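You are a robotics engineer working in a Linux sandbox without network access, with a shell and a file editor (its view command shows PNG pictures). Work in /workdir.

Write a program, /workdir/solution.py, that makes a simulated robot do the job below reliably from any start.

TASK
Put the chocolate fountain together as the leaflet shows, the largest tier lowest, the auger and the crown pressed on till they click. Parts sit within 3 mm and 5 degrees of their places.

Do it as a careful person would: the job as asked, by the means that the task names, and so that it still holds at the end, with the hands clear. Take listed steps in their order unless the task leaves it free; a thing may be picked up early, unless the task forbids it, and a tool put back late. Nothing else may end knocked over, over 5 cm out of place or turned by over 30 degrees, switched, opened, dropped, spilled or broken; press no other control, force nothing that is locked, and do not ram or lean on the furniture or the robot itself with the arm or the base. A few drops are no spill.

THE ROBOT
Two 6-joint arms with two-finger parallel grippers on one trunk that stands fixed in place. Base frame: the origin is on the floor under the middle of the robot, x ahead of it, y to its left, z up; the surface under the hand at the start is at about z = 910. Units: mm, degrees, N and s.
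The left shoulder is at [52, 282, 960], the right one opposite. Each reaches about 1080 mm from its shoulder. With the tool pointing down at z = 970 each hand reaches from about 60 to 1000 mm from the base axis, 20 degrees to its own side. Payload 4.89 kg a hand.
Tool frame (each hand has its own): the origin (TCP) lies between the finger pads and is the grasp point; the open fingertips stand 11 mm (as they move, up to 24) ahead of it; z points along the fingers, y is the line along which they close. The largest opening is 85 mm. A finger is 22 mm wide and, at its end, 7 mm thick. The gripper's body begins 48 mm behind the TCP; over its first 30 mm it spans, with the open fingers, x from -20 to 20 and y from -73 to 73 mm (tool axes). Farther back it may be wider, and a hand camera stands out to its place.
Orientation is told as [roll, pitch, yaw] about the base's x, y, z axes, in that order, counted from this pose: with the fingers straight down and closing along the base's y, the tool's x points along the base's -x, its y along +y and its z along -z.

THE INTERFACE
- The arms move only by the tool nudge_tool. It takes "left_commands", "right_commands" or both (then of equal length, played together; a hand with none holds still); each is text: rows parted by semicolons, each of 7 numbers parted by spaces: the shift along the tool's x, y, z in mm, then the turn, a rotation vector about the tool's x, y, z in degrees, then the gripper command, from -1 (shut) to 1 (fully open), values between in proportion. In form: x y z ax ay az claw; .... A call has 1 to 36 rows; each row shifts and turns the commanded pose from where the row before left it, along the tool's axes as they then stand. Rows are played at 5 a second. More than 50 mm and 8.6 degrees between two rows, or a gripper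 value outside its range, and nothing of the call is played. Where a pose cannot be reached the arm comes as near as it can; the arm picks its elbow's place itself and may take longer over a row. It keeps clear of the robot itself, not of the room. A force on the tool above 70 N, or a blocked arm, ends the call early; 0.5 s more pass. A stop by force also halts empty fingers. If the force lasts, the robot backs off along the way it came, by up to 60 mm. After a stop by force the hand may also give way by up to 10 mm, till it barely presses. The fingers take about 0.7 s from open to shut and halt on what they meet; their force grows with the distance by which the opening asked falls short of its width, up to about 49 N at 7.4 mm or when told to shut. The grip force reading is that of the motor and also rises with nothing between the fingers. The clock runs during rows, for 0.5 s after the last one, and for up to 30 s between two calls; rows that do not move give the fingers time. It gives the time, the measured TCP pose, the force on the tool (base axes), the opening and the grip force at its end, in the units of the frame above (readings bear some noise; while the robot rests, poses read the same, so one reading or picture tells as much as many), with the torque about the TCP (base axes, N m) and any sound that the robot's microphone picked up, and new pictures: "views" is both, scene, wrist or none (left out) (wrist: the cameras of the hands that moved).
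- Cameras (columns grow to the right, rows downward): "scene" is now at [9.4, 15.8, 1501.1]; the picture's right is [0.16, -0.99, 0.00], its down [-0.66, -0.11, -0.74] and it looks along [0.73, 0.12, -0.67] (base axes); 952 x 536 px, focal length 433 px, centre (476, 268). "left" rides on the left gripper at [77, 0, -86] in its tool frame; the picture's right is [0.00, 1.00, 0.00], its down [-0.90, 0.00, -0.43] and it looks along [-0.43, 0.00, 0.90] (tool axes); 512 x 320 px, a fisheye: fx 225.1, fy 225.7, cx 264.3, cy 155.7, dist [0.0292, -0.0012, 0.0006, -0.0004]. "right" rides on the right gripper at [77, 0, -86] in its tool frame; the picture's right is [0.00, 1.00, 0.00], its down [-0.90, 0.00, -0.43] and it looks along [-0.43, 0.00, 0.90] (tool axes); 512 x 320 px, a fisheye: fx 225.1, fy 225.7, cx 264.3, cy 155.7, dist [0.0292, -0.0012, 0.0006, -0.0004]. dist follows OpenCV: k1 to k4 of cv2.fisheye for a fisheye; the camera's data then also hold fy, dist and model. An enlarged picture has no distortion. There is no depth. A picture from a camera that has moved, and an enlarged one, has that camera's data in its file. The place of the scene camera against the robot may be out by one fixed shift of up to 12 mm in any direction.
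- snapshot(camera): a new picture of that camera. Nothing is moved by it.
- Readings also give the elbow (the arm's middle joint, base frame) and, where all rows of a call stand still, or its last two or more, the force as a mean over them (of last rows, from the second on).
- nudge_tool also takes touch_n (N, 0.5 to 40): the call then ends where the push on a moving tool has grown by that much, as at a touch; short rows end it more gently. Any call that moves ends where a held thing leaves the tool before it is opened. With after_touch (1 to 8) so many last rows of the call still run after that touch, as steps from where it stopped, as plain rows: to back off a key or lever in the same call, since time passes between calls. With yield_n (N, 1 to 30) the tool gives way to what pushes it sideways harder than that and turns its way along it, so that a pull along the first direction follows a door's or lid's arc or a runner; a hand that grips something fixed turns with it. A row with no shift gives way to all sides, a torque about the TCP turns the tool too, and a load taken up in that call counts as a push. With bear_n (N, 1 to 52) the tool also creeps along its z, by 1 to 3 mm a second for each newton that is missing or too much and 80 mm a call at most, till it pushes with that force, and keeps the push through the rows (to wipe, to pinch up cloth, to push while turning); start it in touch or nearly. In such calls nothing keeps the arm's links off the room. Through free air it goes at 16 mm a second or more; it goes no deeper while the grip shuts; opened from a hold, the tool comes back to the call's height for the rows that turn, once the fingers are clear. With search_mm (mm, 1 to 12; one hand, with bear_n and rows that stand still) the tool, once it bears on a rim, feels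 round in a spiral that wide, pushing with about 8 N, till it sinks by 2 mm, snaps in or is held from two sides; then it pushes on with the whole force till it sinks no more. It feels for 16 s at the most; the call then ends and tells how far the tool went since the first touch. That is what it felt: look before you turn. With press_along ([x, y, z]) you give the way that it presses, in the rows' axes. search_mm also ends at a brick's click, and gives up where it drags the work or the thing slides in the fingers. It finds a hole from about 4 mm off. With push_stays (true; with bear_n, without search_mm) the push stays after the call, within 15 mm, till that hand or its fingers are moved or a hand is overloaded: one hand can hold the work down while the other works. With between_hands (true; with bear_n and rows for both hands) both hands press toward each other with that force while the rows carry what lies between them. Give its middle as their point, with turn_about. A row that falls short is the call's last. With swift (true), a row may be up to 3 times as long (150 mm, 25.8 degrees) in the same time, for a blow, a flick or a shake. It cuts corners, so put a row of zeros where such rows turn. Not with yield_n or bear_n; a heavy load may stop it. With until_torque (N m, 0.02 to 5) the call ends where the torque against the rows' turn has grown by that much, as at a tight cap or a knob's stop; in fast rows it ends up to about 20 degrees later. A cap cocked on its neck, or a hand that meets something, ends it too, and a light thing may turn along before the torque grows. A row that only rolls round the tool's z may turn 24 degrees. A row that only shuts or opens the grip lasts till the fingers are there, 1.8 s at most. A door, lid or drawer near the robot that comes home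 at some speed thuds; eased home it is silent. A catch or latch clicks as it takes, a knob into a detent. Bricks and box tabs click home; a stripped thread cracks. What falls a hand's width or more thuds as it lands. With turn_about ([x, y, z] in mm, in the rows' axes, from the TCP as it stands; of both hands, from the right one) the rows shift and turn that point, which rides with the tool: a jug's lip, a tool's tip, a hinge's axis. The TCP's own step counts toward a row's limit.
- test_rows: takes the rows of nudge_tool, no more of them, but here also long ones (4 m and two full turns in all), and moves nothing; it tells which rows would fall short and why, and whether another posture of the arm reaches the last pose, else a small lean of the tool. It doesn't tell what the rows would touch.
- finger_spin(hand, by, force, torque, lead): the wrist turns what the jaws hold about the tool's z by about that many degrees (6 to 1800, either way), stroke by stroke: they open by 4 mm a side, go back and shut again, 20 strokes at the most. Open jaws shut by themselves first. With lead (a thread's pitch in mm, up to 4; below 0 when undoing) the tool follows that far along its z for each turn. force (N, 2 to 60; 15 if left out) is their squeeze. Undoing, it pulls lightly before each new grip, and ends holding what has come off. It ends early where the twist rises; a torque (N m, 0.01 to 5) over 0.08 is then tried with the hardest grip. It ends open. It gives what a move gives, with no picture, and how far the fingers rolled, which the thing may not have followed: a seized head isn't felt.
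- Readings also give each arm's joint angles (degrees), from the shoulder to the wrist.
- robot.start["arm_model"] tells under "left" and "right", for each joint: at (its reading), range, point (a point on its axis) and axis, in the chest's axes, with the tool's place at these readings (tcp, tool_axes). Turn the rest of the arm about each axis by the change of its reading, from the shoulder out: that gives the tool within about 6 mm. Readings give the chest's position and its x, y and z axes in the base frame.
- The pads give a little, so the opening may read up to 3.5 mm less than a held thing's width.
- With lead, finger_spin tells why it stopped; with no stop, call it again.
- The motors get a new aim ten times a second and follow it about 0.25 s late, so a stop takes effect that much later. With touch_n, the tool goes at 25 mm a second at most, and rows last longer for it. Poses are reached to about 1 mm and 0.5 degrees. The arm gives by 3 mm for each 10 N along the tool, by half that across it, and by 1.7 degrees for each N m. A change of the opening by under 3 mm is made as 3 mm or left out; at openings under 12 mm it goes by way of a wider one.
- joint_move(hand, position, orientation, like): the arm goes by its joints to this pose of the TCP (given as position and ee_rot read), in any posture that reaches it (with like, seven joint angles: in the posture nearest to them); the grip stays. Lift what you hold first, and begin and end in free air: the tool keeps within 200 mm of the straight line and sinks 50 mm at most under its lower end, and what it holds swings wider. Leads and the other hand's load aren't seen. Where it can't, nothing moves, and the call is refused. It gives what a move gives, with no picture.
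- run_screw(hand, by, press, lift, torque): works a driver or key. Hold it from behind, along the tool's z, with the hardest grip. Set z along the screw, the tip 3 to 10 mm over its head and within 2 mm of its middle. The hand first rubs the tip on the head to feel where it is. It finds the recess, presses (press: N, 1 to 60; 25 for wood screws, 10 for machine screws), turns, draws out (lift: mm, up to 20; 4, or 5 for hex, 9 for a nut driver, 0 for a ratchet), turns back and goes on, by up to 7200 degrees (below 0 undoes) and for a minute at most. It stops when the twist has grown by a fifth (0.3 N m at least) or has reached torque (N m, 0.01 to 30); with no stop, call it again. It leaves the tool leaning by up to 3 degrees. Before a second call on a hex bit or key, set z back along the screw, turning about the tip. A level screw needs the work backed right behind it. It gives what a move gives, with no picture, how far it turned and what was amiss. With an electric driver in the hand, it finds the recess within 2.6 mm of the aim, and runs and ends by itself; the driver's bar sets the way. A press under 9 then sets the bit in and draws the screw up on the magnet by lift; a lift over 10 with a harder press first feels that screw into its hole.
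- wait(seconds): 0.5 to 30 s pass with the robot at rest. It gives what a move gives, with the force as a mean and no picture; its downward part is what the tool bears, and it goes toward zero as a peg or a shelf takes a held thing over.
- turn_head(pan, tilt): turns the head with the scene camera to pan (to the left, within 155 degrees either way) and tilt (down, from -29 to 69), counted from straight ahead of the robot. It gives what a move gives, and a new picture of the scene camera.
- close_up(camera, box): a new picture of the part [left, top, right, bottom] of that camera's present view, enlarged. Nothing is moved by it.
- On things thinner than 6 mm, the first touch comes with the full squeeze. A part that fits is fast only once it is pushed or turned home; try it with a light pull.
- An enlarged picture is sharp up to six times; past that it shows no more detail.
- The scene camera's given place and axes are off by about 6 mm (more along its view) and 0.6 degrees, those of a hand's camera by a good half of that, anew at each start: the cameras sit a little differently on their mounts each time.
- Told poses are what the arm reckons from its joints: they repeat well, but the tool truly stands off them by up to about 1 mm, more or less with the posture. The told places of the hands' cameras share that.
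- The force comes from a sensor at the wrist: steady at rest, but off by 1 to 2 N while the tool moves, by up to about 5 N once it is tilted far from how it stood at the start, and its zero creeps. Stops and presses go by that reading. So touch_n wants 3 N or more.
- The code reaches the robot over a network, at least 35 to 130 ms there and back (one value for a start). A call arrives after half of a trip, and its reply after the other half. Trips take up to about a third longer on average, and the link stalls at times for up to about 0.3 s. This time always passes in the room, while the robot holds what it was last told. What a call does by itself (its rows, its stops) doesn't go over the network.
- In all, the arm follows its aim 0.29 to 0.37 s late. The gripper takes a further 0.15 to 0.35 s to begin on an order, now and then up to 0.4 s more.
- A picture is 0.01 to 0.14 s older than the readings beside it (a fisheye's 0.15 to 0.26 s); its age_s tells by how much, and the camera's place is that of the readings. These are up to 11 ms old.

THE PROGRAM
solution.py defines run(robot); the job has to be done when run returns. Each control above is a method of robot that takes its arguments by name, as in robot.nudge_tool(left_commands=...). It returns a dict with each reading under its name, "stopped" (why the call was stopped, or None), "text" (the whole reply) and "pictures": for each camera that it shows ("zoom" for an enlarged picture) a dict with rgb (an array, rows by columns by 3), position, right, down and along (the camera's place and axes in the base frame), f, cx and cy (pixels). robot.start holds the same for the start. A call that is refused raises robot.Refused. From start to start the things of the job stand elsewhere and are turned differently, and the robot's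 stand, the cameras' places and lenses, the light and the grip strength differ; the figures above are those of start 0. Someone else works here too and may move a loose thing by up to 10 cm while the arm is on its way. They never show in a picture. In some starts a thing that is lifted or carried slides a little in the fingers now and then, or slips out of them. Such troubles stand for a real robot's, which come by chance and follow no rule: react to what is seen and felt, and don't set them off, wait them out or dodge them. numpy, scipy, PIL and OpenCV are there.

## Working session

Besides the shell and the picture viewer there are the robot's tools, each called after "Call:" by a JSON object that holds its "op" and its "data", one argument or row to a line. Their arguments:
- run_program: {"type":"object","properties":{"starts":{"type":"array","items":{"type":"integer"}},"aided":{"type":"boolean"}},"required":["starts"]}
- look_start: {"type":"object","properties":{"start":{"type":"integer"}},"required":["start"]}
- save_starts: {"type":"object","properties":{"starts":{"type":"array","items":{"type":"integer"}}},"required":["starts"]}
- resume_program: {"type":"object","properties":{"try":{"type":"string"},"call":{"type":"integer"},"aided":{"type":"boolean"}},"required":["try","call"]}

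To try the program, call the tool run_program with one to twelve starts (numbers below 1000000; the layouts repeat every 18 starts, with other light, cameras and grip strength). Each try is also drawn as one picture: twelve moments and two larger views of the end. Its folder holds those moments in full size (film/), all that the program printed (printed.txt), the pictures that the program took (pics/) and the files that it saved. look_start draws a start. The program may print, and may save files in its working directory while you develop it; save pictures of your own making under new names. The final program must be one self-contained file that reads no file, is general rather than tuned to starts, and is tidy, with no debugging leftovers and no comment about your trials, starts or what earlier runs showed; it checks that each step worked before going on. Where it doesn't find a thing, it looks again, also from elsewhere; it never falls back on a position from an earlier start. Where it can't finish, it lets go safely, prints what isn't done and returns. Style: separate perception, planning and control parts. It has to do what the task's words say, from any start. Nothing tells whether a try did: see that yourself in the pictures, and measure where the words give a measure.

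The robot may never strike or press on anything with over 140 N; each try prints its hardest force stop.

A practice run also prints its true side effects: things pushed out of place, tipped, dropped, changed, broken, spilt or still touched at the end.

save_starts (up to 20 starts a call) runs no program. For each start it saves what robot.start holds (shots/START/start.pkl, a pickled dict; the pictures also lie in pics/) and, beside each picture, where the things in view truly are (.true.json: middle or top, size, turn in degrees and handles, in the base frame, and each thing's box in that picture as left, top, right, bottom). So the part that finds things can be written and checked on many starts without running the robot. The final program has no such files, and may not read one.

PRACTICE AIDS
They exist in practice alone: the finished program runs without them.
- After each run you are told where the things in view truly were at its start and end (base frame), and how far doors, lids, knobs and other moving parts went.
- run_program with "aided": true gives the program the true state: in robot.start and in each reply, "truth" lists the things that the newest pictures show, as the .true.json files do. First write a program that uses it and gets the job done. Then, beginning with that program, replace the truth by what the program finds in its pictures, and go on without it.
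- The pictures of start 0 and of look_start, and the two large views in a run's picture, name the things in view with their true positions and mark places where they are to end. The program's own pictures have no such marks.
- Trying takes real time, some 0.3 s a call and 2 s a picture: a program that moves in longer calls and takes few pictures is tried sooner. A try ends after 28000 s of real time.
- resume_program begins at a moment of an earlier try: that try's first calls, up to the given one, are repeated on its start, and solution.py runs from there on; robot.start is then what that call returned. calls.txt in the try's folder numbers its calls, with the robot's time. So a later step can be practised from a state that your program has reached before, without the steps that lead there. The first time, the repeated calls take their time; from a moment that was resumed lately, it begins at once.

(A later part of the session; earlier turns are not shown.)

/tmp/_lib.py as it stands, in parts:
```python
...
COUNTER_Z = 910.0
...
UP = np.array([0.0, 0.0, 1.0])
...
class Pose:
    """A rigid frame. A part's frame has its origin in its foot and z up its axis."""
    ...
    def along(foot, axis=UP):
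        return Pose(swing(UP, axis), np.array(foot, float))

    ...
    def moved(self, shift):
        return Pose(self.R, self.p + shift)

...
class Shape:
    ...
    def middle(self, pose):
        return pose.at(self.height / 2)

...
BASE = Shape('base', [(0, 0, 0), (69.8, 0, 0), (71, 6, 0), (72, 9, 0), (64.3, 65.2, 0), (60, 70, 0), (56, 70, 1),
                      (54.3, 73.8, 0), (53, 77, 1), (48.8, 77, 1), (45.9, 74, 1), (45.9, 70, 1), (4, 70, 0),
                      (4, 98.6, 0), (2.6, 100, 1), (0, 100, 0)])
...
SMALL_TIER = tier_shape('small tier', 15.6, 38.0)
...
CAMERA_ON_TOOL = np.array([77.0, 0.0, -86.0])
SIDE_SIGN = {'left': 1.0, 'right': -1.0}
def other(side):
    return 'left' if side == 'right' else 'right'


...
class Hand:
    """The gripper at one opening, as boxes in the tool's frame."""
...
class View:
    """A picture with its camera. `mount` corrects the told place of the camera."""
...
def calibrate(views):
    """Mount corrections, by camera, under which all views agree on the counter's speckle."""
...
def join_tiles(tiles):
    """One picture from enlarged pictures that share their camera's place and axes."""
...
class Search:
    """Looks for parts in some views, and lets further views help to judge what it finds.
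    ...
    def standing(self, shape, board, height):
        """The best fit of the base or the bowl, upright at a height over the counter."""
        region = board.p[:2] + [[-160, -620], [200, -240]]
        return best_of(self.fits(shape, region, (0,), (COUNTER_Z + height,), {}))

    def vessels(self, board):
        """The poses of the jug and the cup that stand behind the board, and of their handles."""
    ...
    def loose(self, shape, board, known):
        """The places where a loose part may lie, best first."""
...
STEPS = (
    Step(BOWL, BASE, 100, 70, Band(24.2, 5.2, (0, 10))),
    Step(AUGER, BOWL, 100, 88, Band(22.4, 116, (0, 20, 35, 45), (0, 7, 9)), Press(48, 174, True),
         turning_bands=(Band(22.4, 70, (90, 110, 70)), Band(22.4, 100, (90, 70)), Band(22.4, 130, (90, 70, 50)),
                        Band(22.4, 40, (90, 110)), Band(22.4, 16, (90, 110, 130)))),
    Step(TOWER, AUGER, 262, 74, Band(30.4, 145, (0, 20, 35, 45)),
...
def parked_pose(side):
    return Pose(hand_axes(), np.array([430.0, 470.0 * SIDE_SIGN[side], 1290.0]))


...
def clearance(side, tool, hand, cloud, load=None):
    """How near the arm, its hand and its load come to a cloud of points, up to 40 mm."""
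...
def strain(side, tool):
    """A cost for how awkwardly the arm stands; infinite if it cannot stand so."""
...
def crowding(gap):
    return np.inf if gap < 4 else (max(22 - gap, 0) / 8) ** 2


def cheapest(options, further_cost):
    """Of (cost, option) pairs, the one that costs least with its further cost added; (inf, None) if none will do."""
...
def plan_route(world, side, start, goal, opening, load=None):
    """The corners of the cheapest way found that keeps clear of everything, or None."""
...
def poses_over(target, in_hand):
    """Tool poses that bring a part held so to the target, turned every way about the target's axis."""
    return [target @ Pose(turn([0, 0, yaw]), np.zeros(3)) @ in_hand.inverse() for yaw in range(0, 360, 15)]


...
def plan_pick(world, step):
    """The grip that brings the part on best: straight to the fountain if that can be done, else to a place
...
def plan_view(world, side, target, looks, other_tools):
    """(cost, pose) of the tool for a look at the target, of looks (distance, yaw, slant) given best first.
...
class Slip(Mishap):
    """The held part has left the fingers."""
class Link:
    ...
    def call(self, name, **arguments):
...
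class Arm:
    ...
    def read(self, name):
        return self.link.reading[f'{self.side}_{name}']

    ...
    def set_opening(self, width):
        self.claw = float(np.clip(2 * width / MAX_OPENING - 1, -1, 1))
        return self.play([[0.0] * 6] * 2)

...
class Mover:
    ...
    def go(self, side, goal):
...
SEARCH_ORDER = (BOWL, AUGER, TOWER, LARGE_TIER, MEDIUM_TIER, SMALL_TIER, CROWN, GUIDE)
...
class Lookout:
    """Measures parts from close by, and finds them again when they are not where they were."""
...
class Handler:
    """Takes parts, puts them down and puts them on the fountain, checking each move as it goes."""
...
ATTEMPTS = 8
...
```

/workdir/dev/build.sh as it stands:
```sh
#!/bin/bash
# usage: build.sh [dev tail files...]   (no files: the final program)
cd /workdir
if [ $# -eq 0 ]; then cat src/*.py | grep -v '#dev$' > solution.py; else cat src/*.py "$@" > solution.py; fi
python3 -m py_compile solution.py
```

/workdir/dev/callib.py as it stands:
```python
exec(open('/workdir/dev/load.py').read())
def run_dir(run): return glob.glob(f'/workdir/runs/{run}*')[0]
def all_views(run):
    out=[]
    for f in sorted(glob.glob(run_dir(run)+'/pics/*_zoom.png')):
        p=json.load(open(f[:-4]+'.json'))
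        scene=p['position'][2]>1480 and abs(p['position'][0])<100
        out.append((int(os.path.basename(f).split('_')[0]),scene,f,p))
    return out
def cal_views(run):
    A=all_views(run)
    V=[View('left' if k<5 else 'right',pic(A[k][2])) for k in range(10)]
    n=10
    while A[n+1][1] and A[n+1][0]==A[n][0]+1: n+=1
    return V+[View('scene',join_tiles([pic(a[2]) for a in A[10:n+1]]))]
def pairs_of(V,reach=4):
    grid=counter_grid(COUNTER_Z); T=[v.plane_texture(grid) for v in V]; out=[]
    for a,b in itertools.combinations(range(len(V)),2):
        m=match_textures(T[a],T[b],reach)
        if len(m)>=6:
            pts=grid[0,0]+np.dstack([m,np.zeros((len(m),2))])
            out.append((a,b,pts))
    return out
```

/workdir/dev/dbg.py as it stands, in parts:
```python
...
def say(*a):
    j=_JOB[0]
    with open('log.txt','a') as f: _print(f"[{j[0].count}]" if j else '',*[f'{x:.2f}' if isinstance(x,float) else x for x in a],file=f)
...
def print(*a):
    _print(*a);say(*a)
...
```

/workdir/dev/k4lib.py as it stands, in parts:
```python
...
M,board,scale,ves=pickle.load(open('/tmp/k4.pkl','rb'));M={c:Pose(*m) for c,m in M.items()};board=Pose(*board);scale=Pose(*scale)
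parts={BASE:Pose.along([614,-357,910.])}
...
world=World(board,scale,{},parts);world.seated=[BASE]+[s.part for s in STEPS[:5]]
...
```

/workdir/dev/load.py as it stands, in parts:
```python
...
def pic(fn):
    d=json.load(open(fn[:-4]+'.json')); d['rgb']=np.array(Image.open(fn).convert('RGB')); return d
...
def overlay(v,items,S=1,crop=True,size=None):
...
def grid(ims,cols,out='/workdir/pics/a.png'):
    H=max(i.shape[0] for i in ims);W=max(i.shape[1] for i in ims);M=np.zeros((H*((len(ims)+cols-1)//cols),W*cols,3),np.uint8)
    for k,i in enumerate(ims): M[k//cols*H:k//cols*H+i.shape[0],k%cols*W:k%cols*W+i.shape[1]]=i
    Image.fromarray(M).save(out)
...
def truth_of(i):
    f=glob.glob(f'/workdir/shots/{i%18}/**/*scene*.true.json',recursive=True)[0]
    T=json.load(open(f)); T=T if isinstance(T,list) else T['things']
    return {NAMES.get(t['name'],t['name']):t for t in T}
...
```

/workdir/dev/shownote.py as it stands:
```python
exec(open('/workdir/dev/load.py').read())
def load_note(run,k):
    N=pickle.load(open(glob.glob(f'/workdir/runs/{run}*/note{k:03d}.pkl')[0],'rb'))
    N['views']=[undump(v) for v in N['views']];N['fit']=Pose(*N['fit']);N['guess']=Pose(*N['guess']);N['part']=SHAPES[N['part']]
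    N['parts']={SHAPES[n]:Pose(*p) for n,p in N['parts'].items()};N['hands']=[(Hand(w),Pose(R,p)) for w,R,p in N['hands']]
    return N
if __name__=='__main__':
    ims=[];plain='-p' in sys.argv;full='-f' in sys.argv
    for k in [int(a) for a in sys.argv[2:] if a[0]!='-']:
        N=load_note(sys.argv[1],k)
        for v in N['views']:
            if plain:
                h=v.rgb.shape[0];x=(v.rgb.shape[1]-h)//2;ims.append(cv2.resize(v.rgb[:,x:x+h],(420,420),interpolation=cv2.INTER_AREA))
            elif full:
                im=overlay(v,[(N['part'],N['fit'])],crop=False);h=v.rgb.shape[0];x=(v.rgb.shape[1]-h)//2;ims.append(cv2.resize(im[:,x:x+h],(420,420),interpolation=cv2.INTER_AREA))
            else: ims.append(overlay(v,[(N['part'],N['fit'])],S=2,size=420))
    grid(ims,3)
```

```bash
cd /workdir && cat > dev/k6.py <<'E'
exec(open('/workdir/dev/k4lib.py').read())
part=SMALL_TIER
S=Search([*above,pan]);pose=S.loose(part,board,parts)[0];world.parts[part]=pose
pk=plan_pick(world,STEPS[5]);print(pose.axis,pk and (pk.side,pk.tool.p,pk.tool.axis,pk.put_down))
looks = [(distance, yaw, slant) for distance in (210, 270, 340) for slant in (15, 35, 50) for yaw in (0, 40, -40)]
for side in SIDE_SIGN:
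    c,p=plan_view(world, side, part.middle(pose), looks, [parked_pose(other(side))]);print(side,c,p and p(CAMERA_ON_TOOL))
E
OMP_NUM_THREADS=1 python3 dev/k6.py
cat > dev/k7.py <<'E'
import sys
exec(open('/workdir/dev/load.py').read())
if sys.argv[1]=='old':
    exec(compile(''.join(open(f).read() for f in sorted(glob.glob('/tmp/src_v6/*.py'))),'old','exec'),globals())
for run in sys.argv[2:]:
    run=os.path.basename(run);i=int(run.split('start')[1]);T=truth_of(i)
    ks=sorted(int(os.path.basename(f)[:3]) for f in glob.glob(f'runs/{run}/pics/*_zoom.png'))
    P=lambda k: pic(f'/workdir/runs/{run}/pics/{k:03d}_zoom.png')
    tiles=[];ref=P(ks[10])['position']
    for k in ks[10:]:
        d=P(k)
        if np.linalg.norm(np.array(d['position'])-ref)>1 or (tiles and abs(d['f']/tiles[0]['f']-1)>.02): break
        tiles.append(d)
    views=[View('left',P(k)) for k in ks[:5]]+[View('right',P(k)) for k in ks[5:10]]
    pan=View('scene',join_tiles(tiles));M=calibrate(views+[pan]);S=Search([pan],views);board=S.board()
    base=S.standing(BASE,board,0.0);parts={BASE:base.pose.moved((COUNTER_Z-base.pose.p[2])*UP)};bad=[]
    ves=S.vessels(board)
    for part in SEARCH_ORDER:
        for pose in S.loose(part,board,parts)[:1]: parts[part]=pose
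    for part in (BASE,*SEARCH_ORDER):
        e=np.linalg.norm(part.middle(parts[part])-T[part.name]['centre']) if part in parts else 999
        if e>9: bad.append((part.name,round(e),part in parts and part.middle(parts[part]).round()))
    print(run,i%18,round(base.match,2),len(ves),bad,flush=True)
E
export OMP_NUM_THREADS=1
(python3 dev/k7.py new runs/042_start40{14,15,16,17,18,19,20,21,22} > /tmp/k7a.out 2>&1 &
python3 dev/k7.py new runs/042_start40{23,24,25} runs/040_start30{18,19,20,22,23} runs/041_start3021 > /tmp/k7b.out 2>&1; wait); cat /tmp/k7a.out /tmp/k7b.out
```

```text
[-0.32  0.28  0.91] ('right', array([ 755.29, -337.25,  977.53]), array([-0.11, -0.3 , -0.95]), None)
left 6.585070040433201 [ 560.45 -178.36 1168.4 ]
right 0.00046918103431154513 [ 705.62 -345.77 1152.7 ]
042_start4014 0 0.42 4 []
042_start4015 1 0.48 4 []
042_start4016 2 0.5 4 []
042_start4017 3 0.52 4 []
042_start4018 4 0.45 4 []
042_start4019 5 0.42 4 []
042_start4020 6 0.44 4 []
042_start4021 7 0.43 4 []
042_start4022 8 0.54 4 []
042_start4023 9 0.5 4 []
042_start4024 10 0.49 4 []
042_start4025 11 0.44 4 []
040_start3018 12 0.48 4 []
040_start3019 13 0.43 4 []
040_start3020 14 0.41 4 []
040_start3022 16 0.46 4 []
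040_start3023 17 0.47 4 []
041_start3021 15 0.46 4 []
```

```bash
cd /workdir && cat dev/tail_over.py; echo ------; cat dev/tail_drop.py
```

```text
# practice only: the fingers are opened on purpose over the fountain
_rng=np.random.default_rng();_DROPS=set();ATTEMPTS=3
_line_up=Handler.line_up
def _dropping(self,step):
    if step.part.name in _DROPS:
        _DROPS.discard(step.part.name)
        arm=self.arms['right'];hover=plan_insertion(self.world,step,arm.load.in_hand)[1].moved(15*UP)
        corners=plan_route(self.world,'right',arm.pose,hover,arm.width,arm.load)
        last=([arm.pose]+corners)[-2];way=way_between('right',last,hover)
        back=_rng.choice([_rng.uniform(3,18),_rng.uniform(10,70)])
        arm.travel(corners[:-1]+[way[0](max(1-back/way[1],0))])
        arm.load,load=None,arm.load;arm.set_opening(load.width+10);arm.load=load
        print('DROP',step.part.name,round(back),(arm.load_pose.p-self.world.on_axis(0).p).round())
        raise Slip('dropped on purpose')
    _line_up(self,step)
Handler.line_up=_dropping
_fa=Lookout.find_again
def _told(self,step):
    r=self.eyes.link.call('snapshot',camera='scene');t=truth_of(r).get(step.part.name) if 'truth' in r else None
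    if t: say('TRUE',step.part.name,np.array(t['centre'])-self.world.on_axis(0).p,t.get('tilt'))
    _fa(self,step)
Lookout.find_again=_told
_run=run
def run(robot):
    _DROPS.update(s.part.name for s in STEPS[_rng.choice(FIRST):]);_run(robot)
------
# practice only: the fingers are opened on purpose part of the way along a carry
import os
_rng=np.random.default_rng();_DROPS={}
_line_up=Handler.line_up
def _dropping(self,step):
    if _DROPS.get(step.part.name,0)>0:
        _DROPS[step.part.name]-=1
        arm=self.arms['right'];hover=plan_insertion(self.world,step,arm.load.in_hand)[1]
        corners=plan_route(self.world,'right',arm.pose,hover.moved(15*UP),arm.width,arm.load)
        poses=[p for a,b in zip([arm.pose]+corners,corners) for p in between('right',a,b,40.0)]
        ok=[k for k,p in enumerate(poses) if self.world.off_axis(step.part.middle(p@arm.load.in_hand))>CLEAR]
        k=int(_rng.choice(ok));k=max(k-1,0);rows=[];here=arm.pose;claw=2*min(arm.load.width+10,85)/85-1
        for n,p in enumerate(poses[:k+4][:36]):
            d=here.inverse()@p;here=p;rows.append(' '.join(f'{v:.3f}' for v in (*d.p,*rotvec_of(d.R),claw if n>=k-1 else -1)))
        self.arms['right'].link.call('nudge_tool',views='none',right_commands=';'.join(rows));arm.claw=claw
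        print('DROP',step.part.name,k,len(poses),(poses[min(k+1,len(poses)-1)]@arm.load.in_hand).p.round())
        raise Slip('dropped on purpose')
    _line_up(self,step)
Handler.line_up=_dropping
_run=run
def run(robot):
    _DROPS.update(WANT);_run(robot)
```

```bash
cd /workdir && cat > dev/tail_behind.py <<'E'
# practice only: the fingers are opened on purpose behind the fountain
_rng=np.random.default_rng();_DROPS={'medium tier','small tier','guide','crown'};ATTEMPTS=5
_line_up=Handler.line_up
def _dropping(self,step):
    if step.part.name in _DROPS and (step.part.name=='small tier' or _rng.random()<.6):
        _DROPS.discard(step.part.name)
        arm=self.arms['right'];w=self.world
        cloud,hand=w.cloud(without=[step.part]),Hand(step.band.width+10)
        for z in (1030,1060,1100):
            spot=np.array([w.board.p[0]+_rng.uniform(170,230),w.parts[BASE].p[1]+_rng.uniform(-20,90),z])
            opts=[(strain('right',t),t) for t in poses_over(Pose.along(spot),arm.load.in_hand)]
            tool=cheapest(opts,lambda t:crowding(clearance('right',t,hand,cloud,arm.load)-10))[1]
            if tool and plan_route(w,'right',arm.pose,tool,arm.width,arm.load):
                self.mover.go('right',tool)
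                arm.load,load=None,arm.load;arm.set_opening(load.width+10);arm.load=load
                print('DROP',step.part.name,spot.round())
                raise Slip('dropped on purpose')
    _DROPS.discard(step.part.name)
    _line_up(self,step)
Handler.line_up=_dropping
_fa=Lookout.find_again
def _told(self,step):
    r=self.eyes.link.call('snapshot',camera='scene');t=truth_of(r).get(step.part.name) if 'truth' in r else None
    if t: say('TRUE',step.part.name,np.array(t['centre']),t.get('tilt'))
    _fa(self,step)
Lookout.find_again=_told
E
dev/build.sh dev/dbg.py dev/tail_behind.py && rm -rf /tmp/src_v7 && cp -r src /tmp/src_v7
```

```text
(no output)
```

Call:
{"op": "run_program", "data": {
  "starts": [7,5,9,11],
  "aided": true
}}

```text
start 7: the program ran to its end; ended at 1025 s after 444 calls; force stops 0; side effects: none; picture: runs/043_start7/film.png
truly, at the start (base frame, mm): fountain motor base middle [610.0, -358.0, 960.0], turned -80.0 degrees; fountain bowl middle [517.0, -152.0, 941.0], turned 19.0 degrees; fountain tower middle [807.0, 74.0, 932.0], turned 58.0 degrees; large tier middle [530.0, 22.0, 934.0], turned -90.0 degrees; medium tier middle [521.0, 162.0, 934.0], turned -90.0 degrees; small tier middle [513.0, 339.0, 933.0], turned 0.0 degrees; auger guide middle [673.0, 198.0, 928.0], turned 51.0 degrees; auger middle [640.0, 105.0, 1006.0], turned -90.0 degrees; fountain crown middle [648.0, 298.0, 938.0], turned 60.0 degrees; fountain parts board middle [570.0, 45.0, 922.0], turned -90.0 degrees; bean cup middle [777.0, 340.0, 948.0], turned -180.0 degrees; cream jug middle [810.0, 142.0, 960.0], turned 150.0 degrees; orange half middle [770.0, -354.0, 940.0], turned 90.0 degrees; kitchen scale tare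 button middle [764.0, -135.0, 929.0], slid to -0.0 (shut 0.0, open 2.0); orange half middle [782.0, -437.0, 940.0], turned 90.0 degrees; baking top drawer middle [639.0, 110.0, 764.0], slid to 0.0 (shut 0.0, open 355.0)
truly, at the end (base frame, mm): 
truly, parts that move: kitchen scale tare button slides from 0 (shut) to 2 (open) mm: -0 at the start, -0 to -0 on the way, -0 at the end; baking top drawer slides from 0 (shut) to 355 (open) mm: 0 at the start, 0 to 0 on the way, 0 at the end; mill crank turns from 0 (shut) to 360 (open) degrees: 0 at the start, 0 to 0 on the way, 0 at the end; mixing left drawer slides from 0 (shut) to 355 (open) mm: 0 at the start, 0 to 0 on the way, 0 at the end; baking second drawer slides from 0 (shut) to 355 (open) mm: 0 at the start, 0 to 0 on the way, 0 at the end
bowl, attempt 1: the fingers met something on the way to the bowl
tower, attempt 1: the tower is not where it was
DROP medium tier [ 744. -295. 1030.]
medium tier, attempt 1: dropped on purpose
DROP small tier [ 757. -267. 1030.]
small tier, attempt 1: dropped on purpose
DROP guide [ 786. -363. 1030.]
guide, attempt 1: dropped on purpose
guide, attempt 2: no grip found for the guide
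guide, attempt 3: no grip found for the guide
guide, attempt 4: no grip found for the guide
guide, attempt 5: no grip found for the guide
Not done: the guide could not be put on. Not in place: guide, crown.

start 5: the program ran to its end; ended at 951 s after 417 calls; force stops 0; side effects: none; picture: runs/043_start5/film.png
truly, at the start (base frame, mm): fountain motor base middle [510.0, -374.0, 960.0], turned -92.0 degrees; fountain bowl middle [503.0, -169.0, 941.0], turned -3.0 degrees; fountain tower middle [631.0, -84.0, 1009.0], turned -26.0 degrees; large tier middle [502.0, 35.0, 934.0], turned -89.0 degrees; medium tier middle [492.0, 175.0, 934.0], turned -89.0 degrees; small tier middle [471.0, 314.0, 934.0], turned -165.0 degrees; auger guide middle [588.0, 207.0, 928.0], turned -18.0 degrees; auger middle [610.0, 119.0, 1006.0], turned -89.0 degrees; fountain crown middle [612.0, 303.0, 938.0], turned 73.0 degrees; fountain parts board middle [541.0, 58.0, 922.0], turned -89.0 degrees; cream jug middle [760.0, 142.0, 960.0], turned 150.0 degrees; bean cup middle [727.0, 340.0, 948.0], turned -180.0 degrees
truly, at the end (base frame, mm): fountain motor base middle [510.0, -374.0, 960.0], turned -92.0 degrees; fountain bowl middle [514.0, -374.0, 1002.0], turned -17.0 degrees; fountain tower middle [514.0, -374.0, 1074.0], turned -41.0 degrees; large tier middle [513.0, -374.0, 1055.0], turned -78.0 degrees; medium tier middle [513.0, -374.0, 1091.0], turned -55.0 degrees; small tier middle [513.0, -374.0, 1125.0], turned 143.0 degrees; auger guide middle [514.0, -374.0, 1166.0], turned -156.0 degrees; auger middle [514.0, -374.0, 1085.0], turned -122.0 degrees; fountain crown middle [514.0, -374.0, 1171.0], turned 4.0 degrees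; leaflet middle [522.0, -709.0, 1043.0], turned -87.0 degrees
truly, parts that move: kitchen scale tare button slides from 0 (shut) to 2 (open) mm: -0 at the start, -0 to -0 on the way, -0 at the end; baking top drawer slides from 0 (shut) to 355 (open) mm: 0 at the start, 0 to 0 on the way, 0 at the end; press arm turns from -62 (shut) to 0 (open) degrees: -61.8 at the start, -61.8 to -61.8 on the way, -61.8 at the end; mixing left drawer slides from 0 (shut) to 355 (open) mm: 0 at the start, 0 to 0 on the way, 0 at the end; baking second drawer slides from 0 (shut) to 355 (open) mm: 0 at the start, 0 to 0 on the way, 0 at the end; reamer turns from 0 (shut) to 360 (open) degrees: 0 at the start, 0 to 0 on the way, 0 at the end; mill crank turns from 0 (shut) to 360 (open) degrees: 0 at the start, 0 to 0 on the way, 0 at the end; grounds drawer slides from 0 (shut) to 80 (open) mm: 0 at the start, 0 to 0 on the way, 0 at the end
DROP medium tier [ 725. -343. 1030.]
medium tier, attempt 1: dropped on purpose
DROP small tier [ 717. -300. 1030.]
small tier, attempt 1: dropped on purpose
DROP guide [ 757. -294. 1030.]
guide, attempt 1: dropped on purpose
crown, attempt 1: the crown is not where it was
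DROP crown [ 742. -318. 1030.]
crown, attempt 2: dropped on purpose
The fountain is put together.

start 9: the program ran to its end; ended at 644 s after 289 calls; force stops 0; side effects: none; picture: runs/043_start9/film.png
truly, at the start (base frame, mm): fountain motor base middle [543.0, -327.0, 960.0], turned -90.0 degrees; fountain bowl middle [524.0, -115.0, 941.0], turned -174.0 degrees; fountain tower middle [593.0, 223.0, 1009.0], turned 134.0 degrees; large tier middle [500.0, 65.0, 934.0], turned -91.0 degrees; medium tier middle [495.0, 205.0, 934.0], turned -91.0 degrees; small tier middle [512.0, 339.0, 934.0], turned -37.0 degrees; auger guide middle [605.0, 373.0, 928.0], turned -93.0 degrees; auger middle [612.0, 145.0, 1006.0], turned -91.0 degrees; fountain crown middle [605.0, 315.0, 938.0], turned -91.0 degrees; fountain parts board middle [541.0, 86.0, 922.0], turned -91.0 degrees
truly, at the end (base frame, mm): fountain motor base middle [543.0, -327.0, 960.0], turned -90.0 degrees; fountain bowl middle [546.0, -326.0, 1002.0], turned 173.0 degrees; fountain tower middle [547.0, -326.0, 1074.0], turned 83.0 degrees; large tier middle [486.0, -322.0, 1033.0], turned -82.0 degrees; medium tier middle [495.0, 205.0, 934.0], turned -91.0 degrees; small tier middle [512.0, 339.0, 934.0], turned -37.0 degrees; auger guide middle [605.0, 373.0, 928.0], turned -93.0 degrees; auger middle [547.0, -327.0, 1085.0], turned -136.0 degrees; fountain crown middle [605.0, 315.0, 938.0], turned -91.0 degrees; leaflet middle [529.0, -655.0, 1043.0], turned -94.0 degrees
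truly, parts that move: baking top drawer slides from 0 (shut) to 355 (open) mm: 0 at the start, 0 to 0 on the way, 0 at the end; mill crank turns from 0 (shut) to 360 (open) degrees: 0 at the start, 0 to 0 on the way, 0 at the end; kitchen scale tare button slides from 0 (shut) to 2 (open) mm: -0 at the start, -0 to -0 on the way, -0 at the end; press arm turns from -62 (shut) to 0 (open) degrees: -61.8 at the start, -61.8 to -61.8 on the way, -61.8 at the end; mixing left drawer slides from 0 (shut) to 355 (open) mm: 0 at the start, 0 to 0 on the way, 0 at the end
large tier, attempt 1: the large tier slipped from the fingers
large tier, attempt 2: no grip found for the large tier
large tier, attempt 3: no grip found for the large tier
large tier, attempt 4: no grip found for the large tier
large tier, attempt 5: no grip found for the large tier
Not done: the large tier could not be put on. Not in place: large tier, medium tier, small tier, guide, crown.

start 11: the program ran to its end; ended at 911 s after 420 calls; force stops 0; side effects: none; picture: runs/043_start11/film.png
truly, at the start (base frame, mm): fountain motor base middle [573.0, -378.0, 960.0], turned -90.0 degrees; fountain bowl middle [560.0, -194.0, 941.0], turned 87.0 degrees; fountain tower middle [684.0, -67.0, 1009.0], turned -103.0 degrees; large tier middle [544.0, 13.0, 934.0], turned -90.0 degrees; medium tier middle [557.0, 150.0, 934.0], turned 106.0 degrees; small tier middle [495.0, 336.0, 931.0], turned 20.0 degrees; auger guide middle [702.0, 13.0, 923.0], turned 84.0 degrees; auger middle [654.0, 95.0, 1006.0], turned -90.0 degrees; fountain crown middle [632.0, 303.0, 938.0], turned 83.0 degrees; fountain parts board middle [584.0, 35.0, 922.0], turned -90.0 degrees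; orange half middle [770.0, -354.0, 940.0], turned 90.0 degrees; kitchen scale tare button middle [764.0, -135.0, 929.0], slid to -0.0 (shut 0.0, open 2.0); orange half middle [782.0, -437.0, 940.0], turned 90.0 degrees; dessert spoon middle [839.0, -222.0, 914.0], turned 178.0 degrees; serving board middle [780.0, -437.0, 916.0], turned 90.0 degrees; orange half middle [770.0, -520.0, 940.0], turned 90.0 degrees
truly, at the end (base frame, mm): fountain motor base middle [573.0, -378.0, 960.0], turned -90.0 degrees; fountain bowl middle [577.0, -378.0, 1002.0], turned 72.0 degrees; fountain tower middle [577.0, -377.0, 1074.0], turned -118.0 degrees; large tier middle [577.0, -377.0, 1055.0], turned -151.0 degrees; medium tier middle [577.0, -377.0, 1091.0], turned 61.0 degrees; small tier middle [577.0, -378.0, 1125.0], turned -14.0 degrees; auger guide middle [734.0, -451.0, 931.0], turned 56.0 degrees; auger middle [578.0, -378.0, 1085.0], turned -113.0 degrees; fountain crown middle [632.0, 303.0, 938.0], turned 83.0 degrees; leaflet middle [580.0, -718.0, 1043.0], turned -91.0 degrees
truly, parts that move: kitchen scale tare button slides from 0 (shut) to 2 (open) mm: -0 at the start, -0 to -0 on the way, -0 at the end; mill crank turns from 0 (shut) to 360 (open) degrees: 0 at the start, 0 to 0 on the way, 0 at the end; mixing left drawer slides from 0 (shut) to 355 (open) mm: 0 at the start, 0 to 0 on the way, 0 at the end; baking top drawer slides from 0 (shut) to 355 (open) mm: 0 at the start, 0 to 0 on the way, 0 at the end; baking second drawer slides from 0 (shut) to 355 (open) mm: 0 at the start, 0 to 0 on the way, 0 at the end; reamer turns from 0 (shut) to 360 (open) degrees: 0 at the start, 0 to 0 on the way, 0 at the end; press arm turns from -62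 (shut) to 0 (open) degrees: -61.8 at the start, -61.8 to -61.8 on the way, -61.8 at the end
DROP small tier [ 771. -368. 1030.]
small tier, attempt 1: dropped on purpose
DROP guide [ 756. -374. 1030.]
guide, attempt 1: dropped on purpose
guide, attempt 2: no grip found for the guide
guide, attempt 3: no grip found for the guide
guide, attempt 4: no grip found for the guide
guide, attempt 5: the guide is not found
Not done: the guide could not be put on. Not in place: guide, crown.
```

```bash
cd /workdir && dev/build.sh && for s in 7 11 9; do echo "#### $s"; grep -E "TRUE|DROP|attempt|place|confirm (guide|large)|lodged" runs/043_start$s/log.txt | tail -n 17 | cut -c1-150; done
```

```text
#### 7
[400] place [ 460. -111.  925.] 70.59
[403] #54 confirm guide [ 467.59 -112.61  924.43] d [-0.94 -2.17  1.95] tilt 73.06 m 0.06 [0.08 0.03]
[403] place [ 483. -523.  925.] 51.93
[406] #55 confirm guide [ 475.87 -528.92  918.76] d [-0.53 -5.41 -0.32] tilt 46.98 m 0.31 [0.35 0.15]
[406] place [761. -79. 919.] 0.26
[409] #56 confirm guide [762.38 -80.54 909.76] d [ 1.16 -1.74 -0.59] tilt 10.19 m 0.21 [0.17 0.22]
[412] #57 confirm guide [ 484.45 -530.15  912.86] d [ 3.89 -2.66 -1.87] tilt 43.77 m 0.32 [0.37 0.22]
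[412] guide, attempt 3: no grip found for the guide
[421] place [ 484. -525.  924.] 51.84
[424] #58 confirm guide [ 479.44 -526.62  915.69] d [ 2.72 -1.6  -3.1 ] tilt 49.30 m 0.33 [0.25 0.25]
[427] #59 confirm guide [ 484.53 -525.67  912.75] d [ 5.09  0.95 -2.95] tilt 43.43 m 0.30 [0.38 0.21]
[427] guide, attempt 4: no grip found for the guide
[436] place [ 484. -525.  924.] 51.84
[439] #60 confirm guide [ 479.64 -526.86  915.52] d [ 2.99 -1.87 -3.28] tilt 49.22 m 0.34 [0.27 0.27]
[442] #61 confirm guide [ 480.84 -528.89  914.53] d [ 1.19 -2.03 -0.98] tilt 49.20 m 0.33 [0.28 0.26]
[442] guide, attempt 5: no grip found for the guide
[442] Not done: the guide could not be put on. Not in place: guide, crown.
#### 11
[371] place [ 733. -451.  927.] 0.24
[374] #43 confirm guide [ 734.1  -450.17  916.18] d [ 1.53  0.63 -2.28] tilt 4.85 m 0.54 [0.54 0.  ]
[377] #44 confirm guide [ 734.21 -450.31  915.53] d [ 0.11 -0.14 -0.65] tilt 4.42 m 0.55 [0.55 0.  ]
[377] guide, attempt 4: no grip found for the guide
[380] TRUE guide [ 734. -451.  931.] 180
[388] place [739. -76. 937.] 0.07
[391] #45 confirm guide [730.74 -74.41 934.55] d [-8.69  1.95  6.62] tilt 71.72 m 0.21 [0.3  0.13]
[391] place [763. -79. 919.] 0.30
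[394] #46 confirm guide [763.35 -80.6  910.4 ] d [ 0.61 -1.48  0.32] tilt 10.32 m 0.23 [0.18 0.26]
[409] place [761. -79. 920.] 0.29
[412] #47 confirm guide [763.47 -80.53 910.31] d [ 2.42 -1.75 -0.84] tilt 10.20 m 0.24 [0.18 0.26]
[412] place [743. -75. 942.] 34.88
[415] #48 confirm guide [754.37 -77.12 940.72] d [ 6.97 -4.12  6.51] tilt 102.21 m 0.23 [0.31 0.13]
[415] place [ 754. -127.  928.] 0.07
[418] #49 confirm guide [ 752.01 -127.9   919.31] d [-2.36 -1.09  0.  ] tilt 9.79 m 0.13 [0.06 0.17]
[418] guide, attempt 5: the guide is not found
[418] Not done: the guide could not be put on. Not in place: guide, crown.
#### 9
[242] place [ 488. -320. 1031.] 115.01
[245] #35 confirm large tier [ 503.87 -323.26 1035.91] d [ 2.41 -2.03 -1.91] tilt 115.61 m 0.68 [0.37 0.65]
[248] #36 confirm large tier [ 504.03 -323.34 1035.76] d [ 0.15 -0.09 -0.15] tilt 115.59 m 0.68 [0.35 0.65]
[248] large tier, attempt 4: no grip found for the large tier
[251] TRUE large tier [ 486. -322. 1033.] 116
[263] place [ 649. -145.  964.] 22.47
[267] #38 confirm large tier [ 645.19 -149.19  949.41] d [ 0.76 -0.62 -0.73] tilt 22.26 m 0.10 [0.07 0.15]
[267] place [651. -61. 962.] 19.96
[270] #39 confirm large tier [645.4  -61.8  950.63] d [-1.37  1.51  2.25] tilt 17.76 m 0.11 [0.08 0.13]
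[270] place [ 670. -151.  946.] 20.87
[273] #40 confirm large tier [ 667.1  -152.99  931.74] d [ 1.11  1.1  -0.03] tilt 19.89 m 0.09 [0.07 0.12]
[281] #41 lodged large tier [ 501.59 -321.27 1037.66] d [0. 0. 0.] tilt 115.05 m 0.50 [0.39 0.55 0.47]
[281] place [ 488. -320. 1031.] 115.05
[284] #42 confirm large tier [ 503.94 -323.29 1035.8 ] d [ 2.35 -2.02 -1.86] tilt 115.53 m 0.68 [0.38 0.63]
[287] #43 confirm large tier [ 504.05 -323.39 1035.7 ] d [ 0.12 -0.1  -0.09] tilt 115.55 m 0.69 [0.36 0.64]
[287] large tier, attempt 5: no grip found for the large tier
[287] Not done: the large tier could not be put on. Not in place: large tier, medium tier, small tier, guide, crown.
```

```bash
cd /workdir && grep -E "TRUE|DROP|attempt|place|confirm guide|lodged" runs/043_start7/log.txt | sed -n '/DROP guide/,$p' | head -8 | cut -c1-150; python3 - <<'E'
import sys;__name__='x'
exec(open('/workdir/dev/shownote.py').read())
ims=[]
for run,k,vs in (('043_start7',60,(0,)),('043_start11',44,(0,)),('043_start9',41,(0,1,2)),('043_start9',43,(0,))):
    N=load_note(run,k)
    for j in vs:
        v=N['views'][j];im=overlay(v,[(N['part'],N['fit'])],crop=False);h=v.rgb.shape[0];x=(v.rgb.shape[1]-h)//2;ims.append(cv2.resize(im[:,x:x+h],(380,380),interpolation=cv2.INTER_AREA))
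grid(ims,3)
E
```

```text
[323] DROP guide [ 786. -363. 1030.]
[323] guide, attempt 1: dropped on purpose
[334] place [ 484. -525.  924.] 51.84
[338] #44 confirm guide [ 479.91 -527.23  915.15] d [ 3.2  -2.22 -3.65] tilt 49.26 m 0.33 [0.26 0.26]
[338] place [ 469. -508.  942.] 51.35
[341] #45 confirm guide [ 458.33 -508.56  941.26] d [-3.58 -0.37  4.69] tilt 51.25 m 0.27 [0.14 0.36]
[341] place [737. -76. 937.] 0.10
[344] #46 confirm guide [738.43 -77.22 927.42] d [ 1.14 -1.23 -0.55] tilt 10.77 m 0.16 [0.09 0.21]
```

View /workdir/pics/a.png

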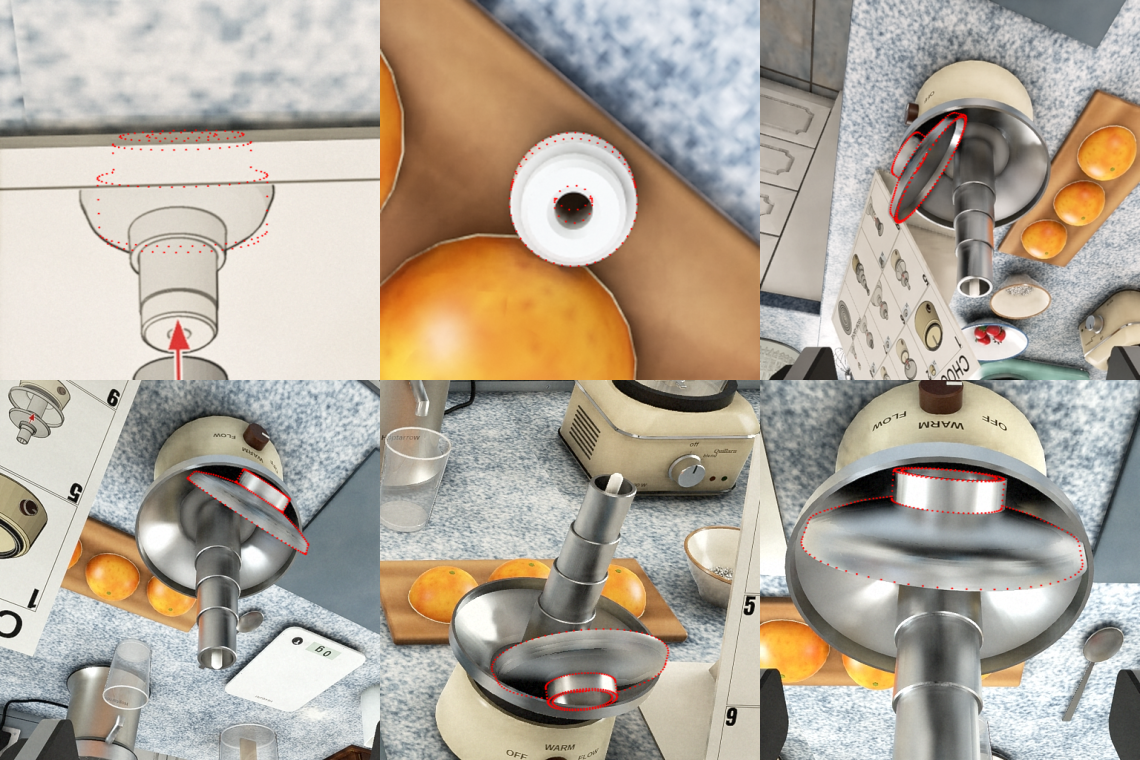

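```bash
cd /workdir && cat dev/state.py; tail -c 600 dev/tail_state.py; echo; cat dev/tail_a.py | head -20; grep -n -m12 "slipped\|place\|STOPPED" runs/043_start9/log.txt | cut -c1-120; sed -n '150,175p' runs/043_start9/calls.txt | awk '{printf "%s:%s ",$1,substr($4,1,5)}'
```

```text
# usage: state.py run note -> dev/tail_state.py
exec(open('/workdir/dev/callib.py').read())
run,k=sys.argv[1],int(sys.argv[2])
V=cal_views(run);m=calibrate(V);b=Search([V[-1]]).board();sc=Search([V[-1]]).scale(b)
N=pickle.load(open(run_dir(run)+f'/note{k:03d}.pkl','rb'))
L=lambda R,p:(R.tolist(),p.tolist())
open('/workdir/dev/tail_state.py','w').write('STATE='+repr(dict(mounts={c:L(p.R,p.p) for c,p in m.items()},board=L(b.R,b.p),scale=L(sc.R,sc.p),parts={n:L(*p) for n,p in N['parts'].items()}))+'\n')
9999999]], [504.7399511297426, -345.402356630006, 1075.7]), 'small tier': ([[0.999999999946475, 1.0346477028045685e-05, -3.5312323773284827e-15], [-1.0346477028045686e-05, 0.9999999999464753, 1.4184827419098297e-15], [3.530769396603672e-15, -1.4179826787067786e-15, 1.0]], [504.7399511297426, -345.402356630006, 1110.4]), 'crown': ([[0.9999774548826642, -0.006575312491733999, 0.001361980919541447], [0.006574297510761199, 0.9999781090411322, 0.0007483653931221311], [-0.0013668718407909238, -0.0007393944533674689, 0.9999987924778774]], [598.9467928932448, 323.33430231349257, 919.6779138595946])}}


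def run(robot):
    job=Job(robot);_JOB[0]=job
    T=truth_of(robot.start)
    pano,views=job.calibrate()
    b=T['fountain parts board'];parts={}
    for n,s in SHAPES.items():
        g=Pose.along(np.array(T[n]['centre'])-UP*s.height/2)
        fits=[fit_part(s,g@Pose(turn([0,0,a]),np.zeros(3)),[pano]+views,Doubt(3,1,0.3)) for a in (range(0,360,30) if s.spins else [0])]
        f=max(fits,key=lambda f:f.match);parts[s]=f.pose;print(n,f.pose.p,round(f.match,2))
    job.world=World(Pose(turn([0,0,b['yaw']+90]),np.array([*b['centre'][:2],BOARD_Z])),parts)
    arm=job.arms['right']
    for step in STEPS:
        say('==',step.part.name)
        while True:
            pick=job.take(step)
            if not pick.put_down: break
            job.put_down(pick)
        job.line_up(step)
        job.lower(step)
63:[127] STOPPED stopped in row 25 (right hand): the held thing left the tool; the commanded pose is now the measured on
64:[127] large tier, attempt 1: the large tier slipped from the fingers
69:[144] place [ 649. -146.  964.] 22.27
71:[149] place [652. -61. 962.] 19.93
73:[152] place [ 670. -151.  946.] 20.81
76:[163] place [ 488. -321. 1033.] 115.18
84:[184] place [ 649. -146.  964.] 22.34
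86:[188] place [651. -61. 963.] 19.97
88:[191] place [674. -64. 945.] 20.58
91:[203] place [ 487. -321. 1033.] 115.04
99:[224] place [ 649. -145.  964.] 22.48
101:[228] place [652. -61. 963.] 18.70
150:nudge 151:close 152:close 153:nudge 154:close 155:close 156:nudge 157:nudge 158:close 159:nudge 160:nudge 161:close 162:nudge 163:close 164:nudge 165:close 166:close 167:nudge 168:close 169:close 170:nudge 171:nudge 172:snaps 173:close 174:close 175:close 
```

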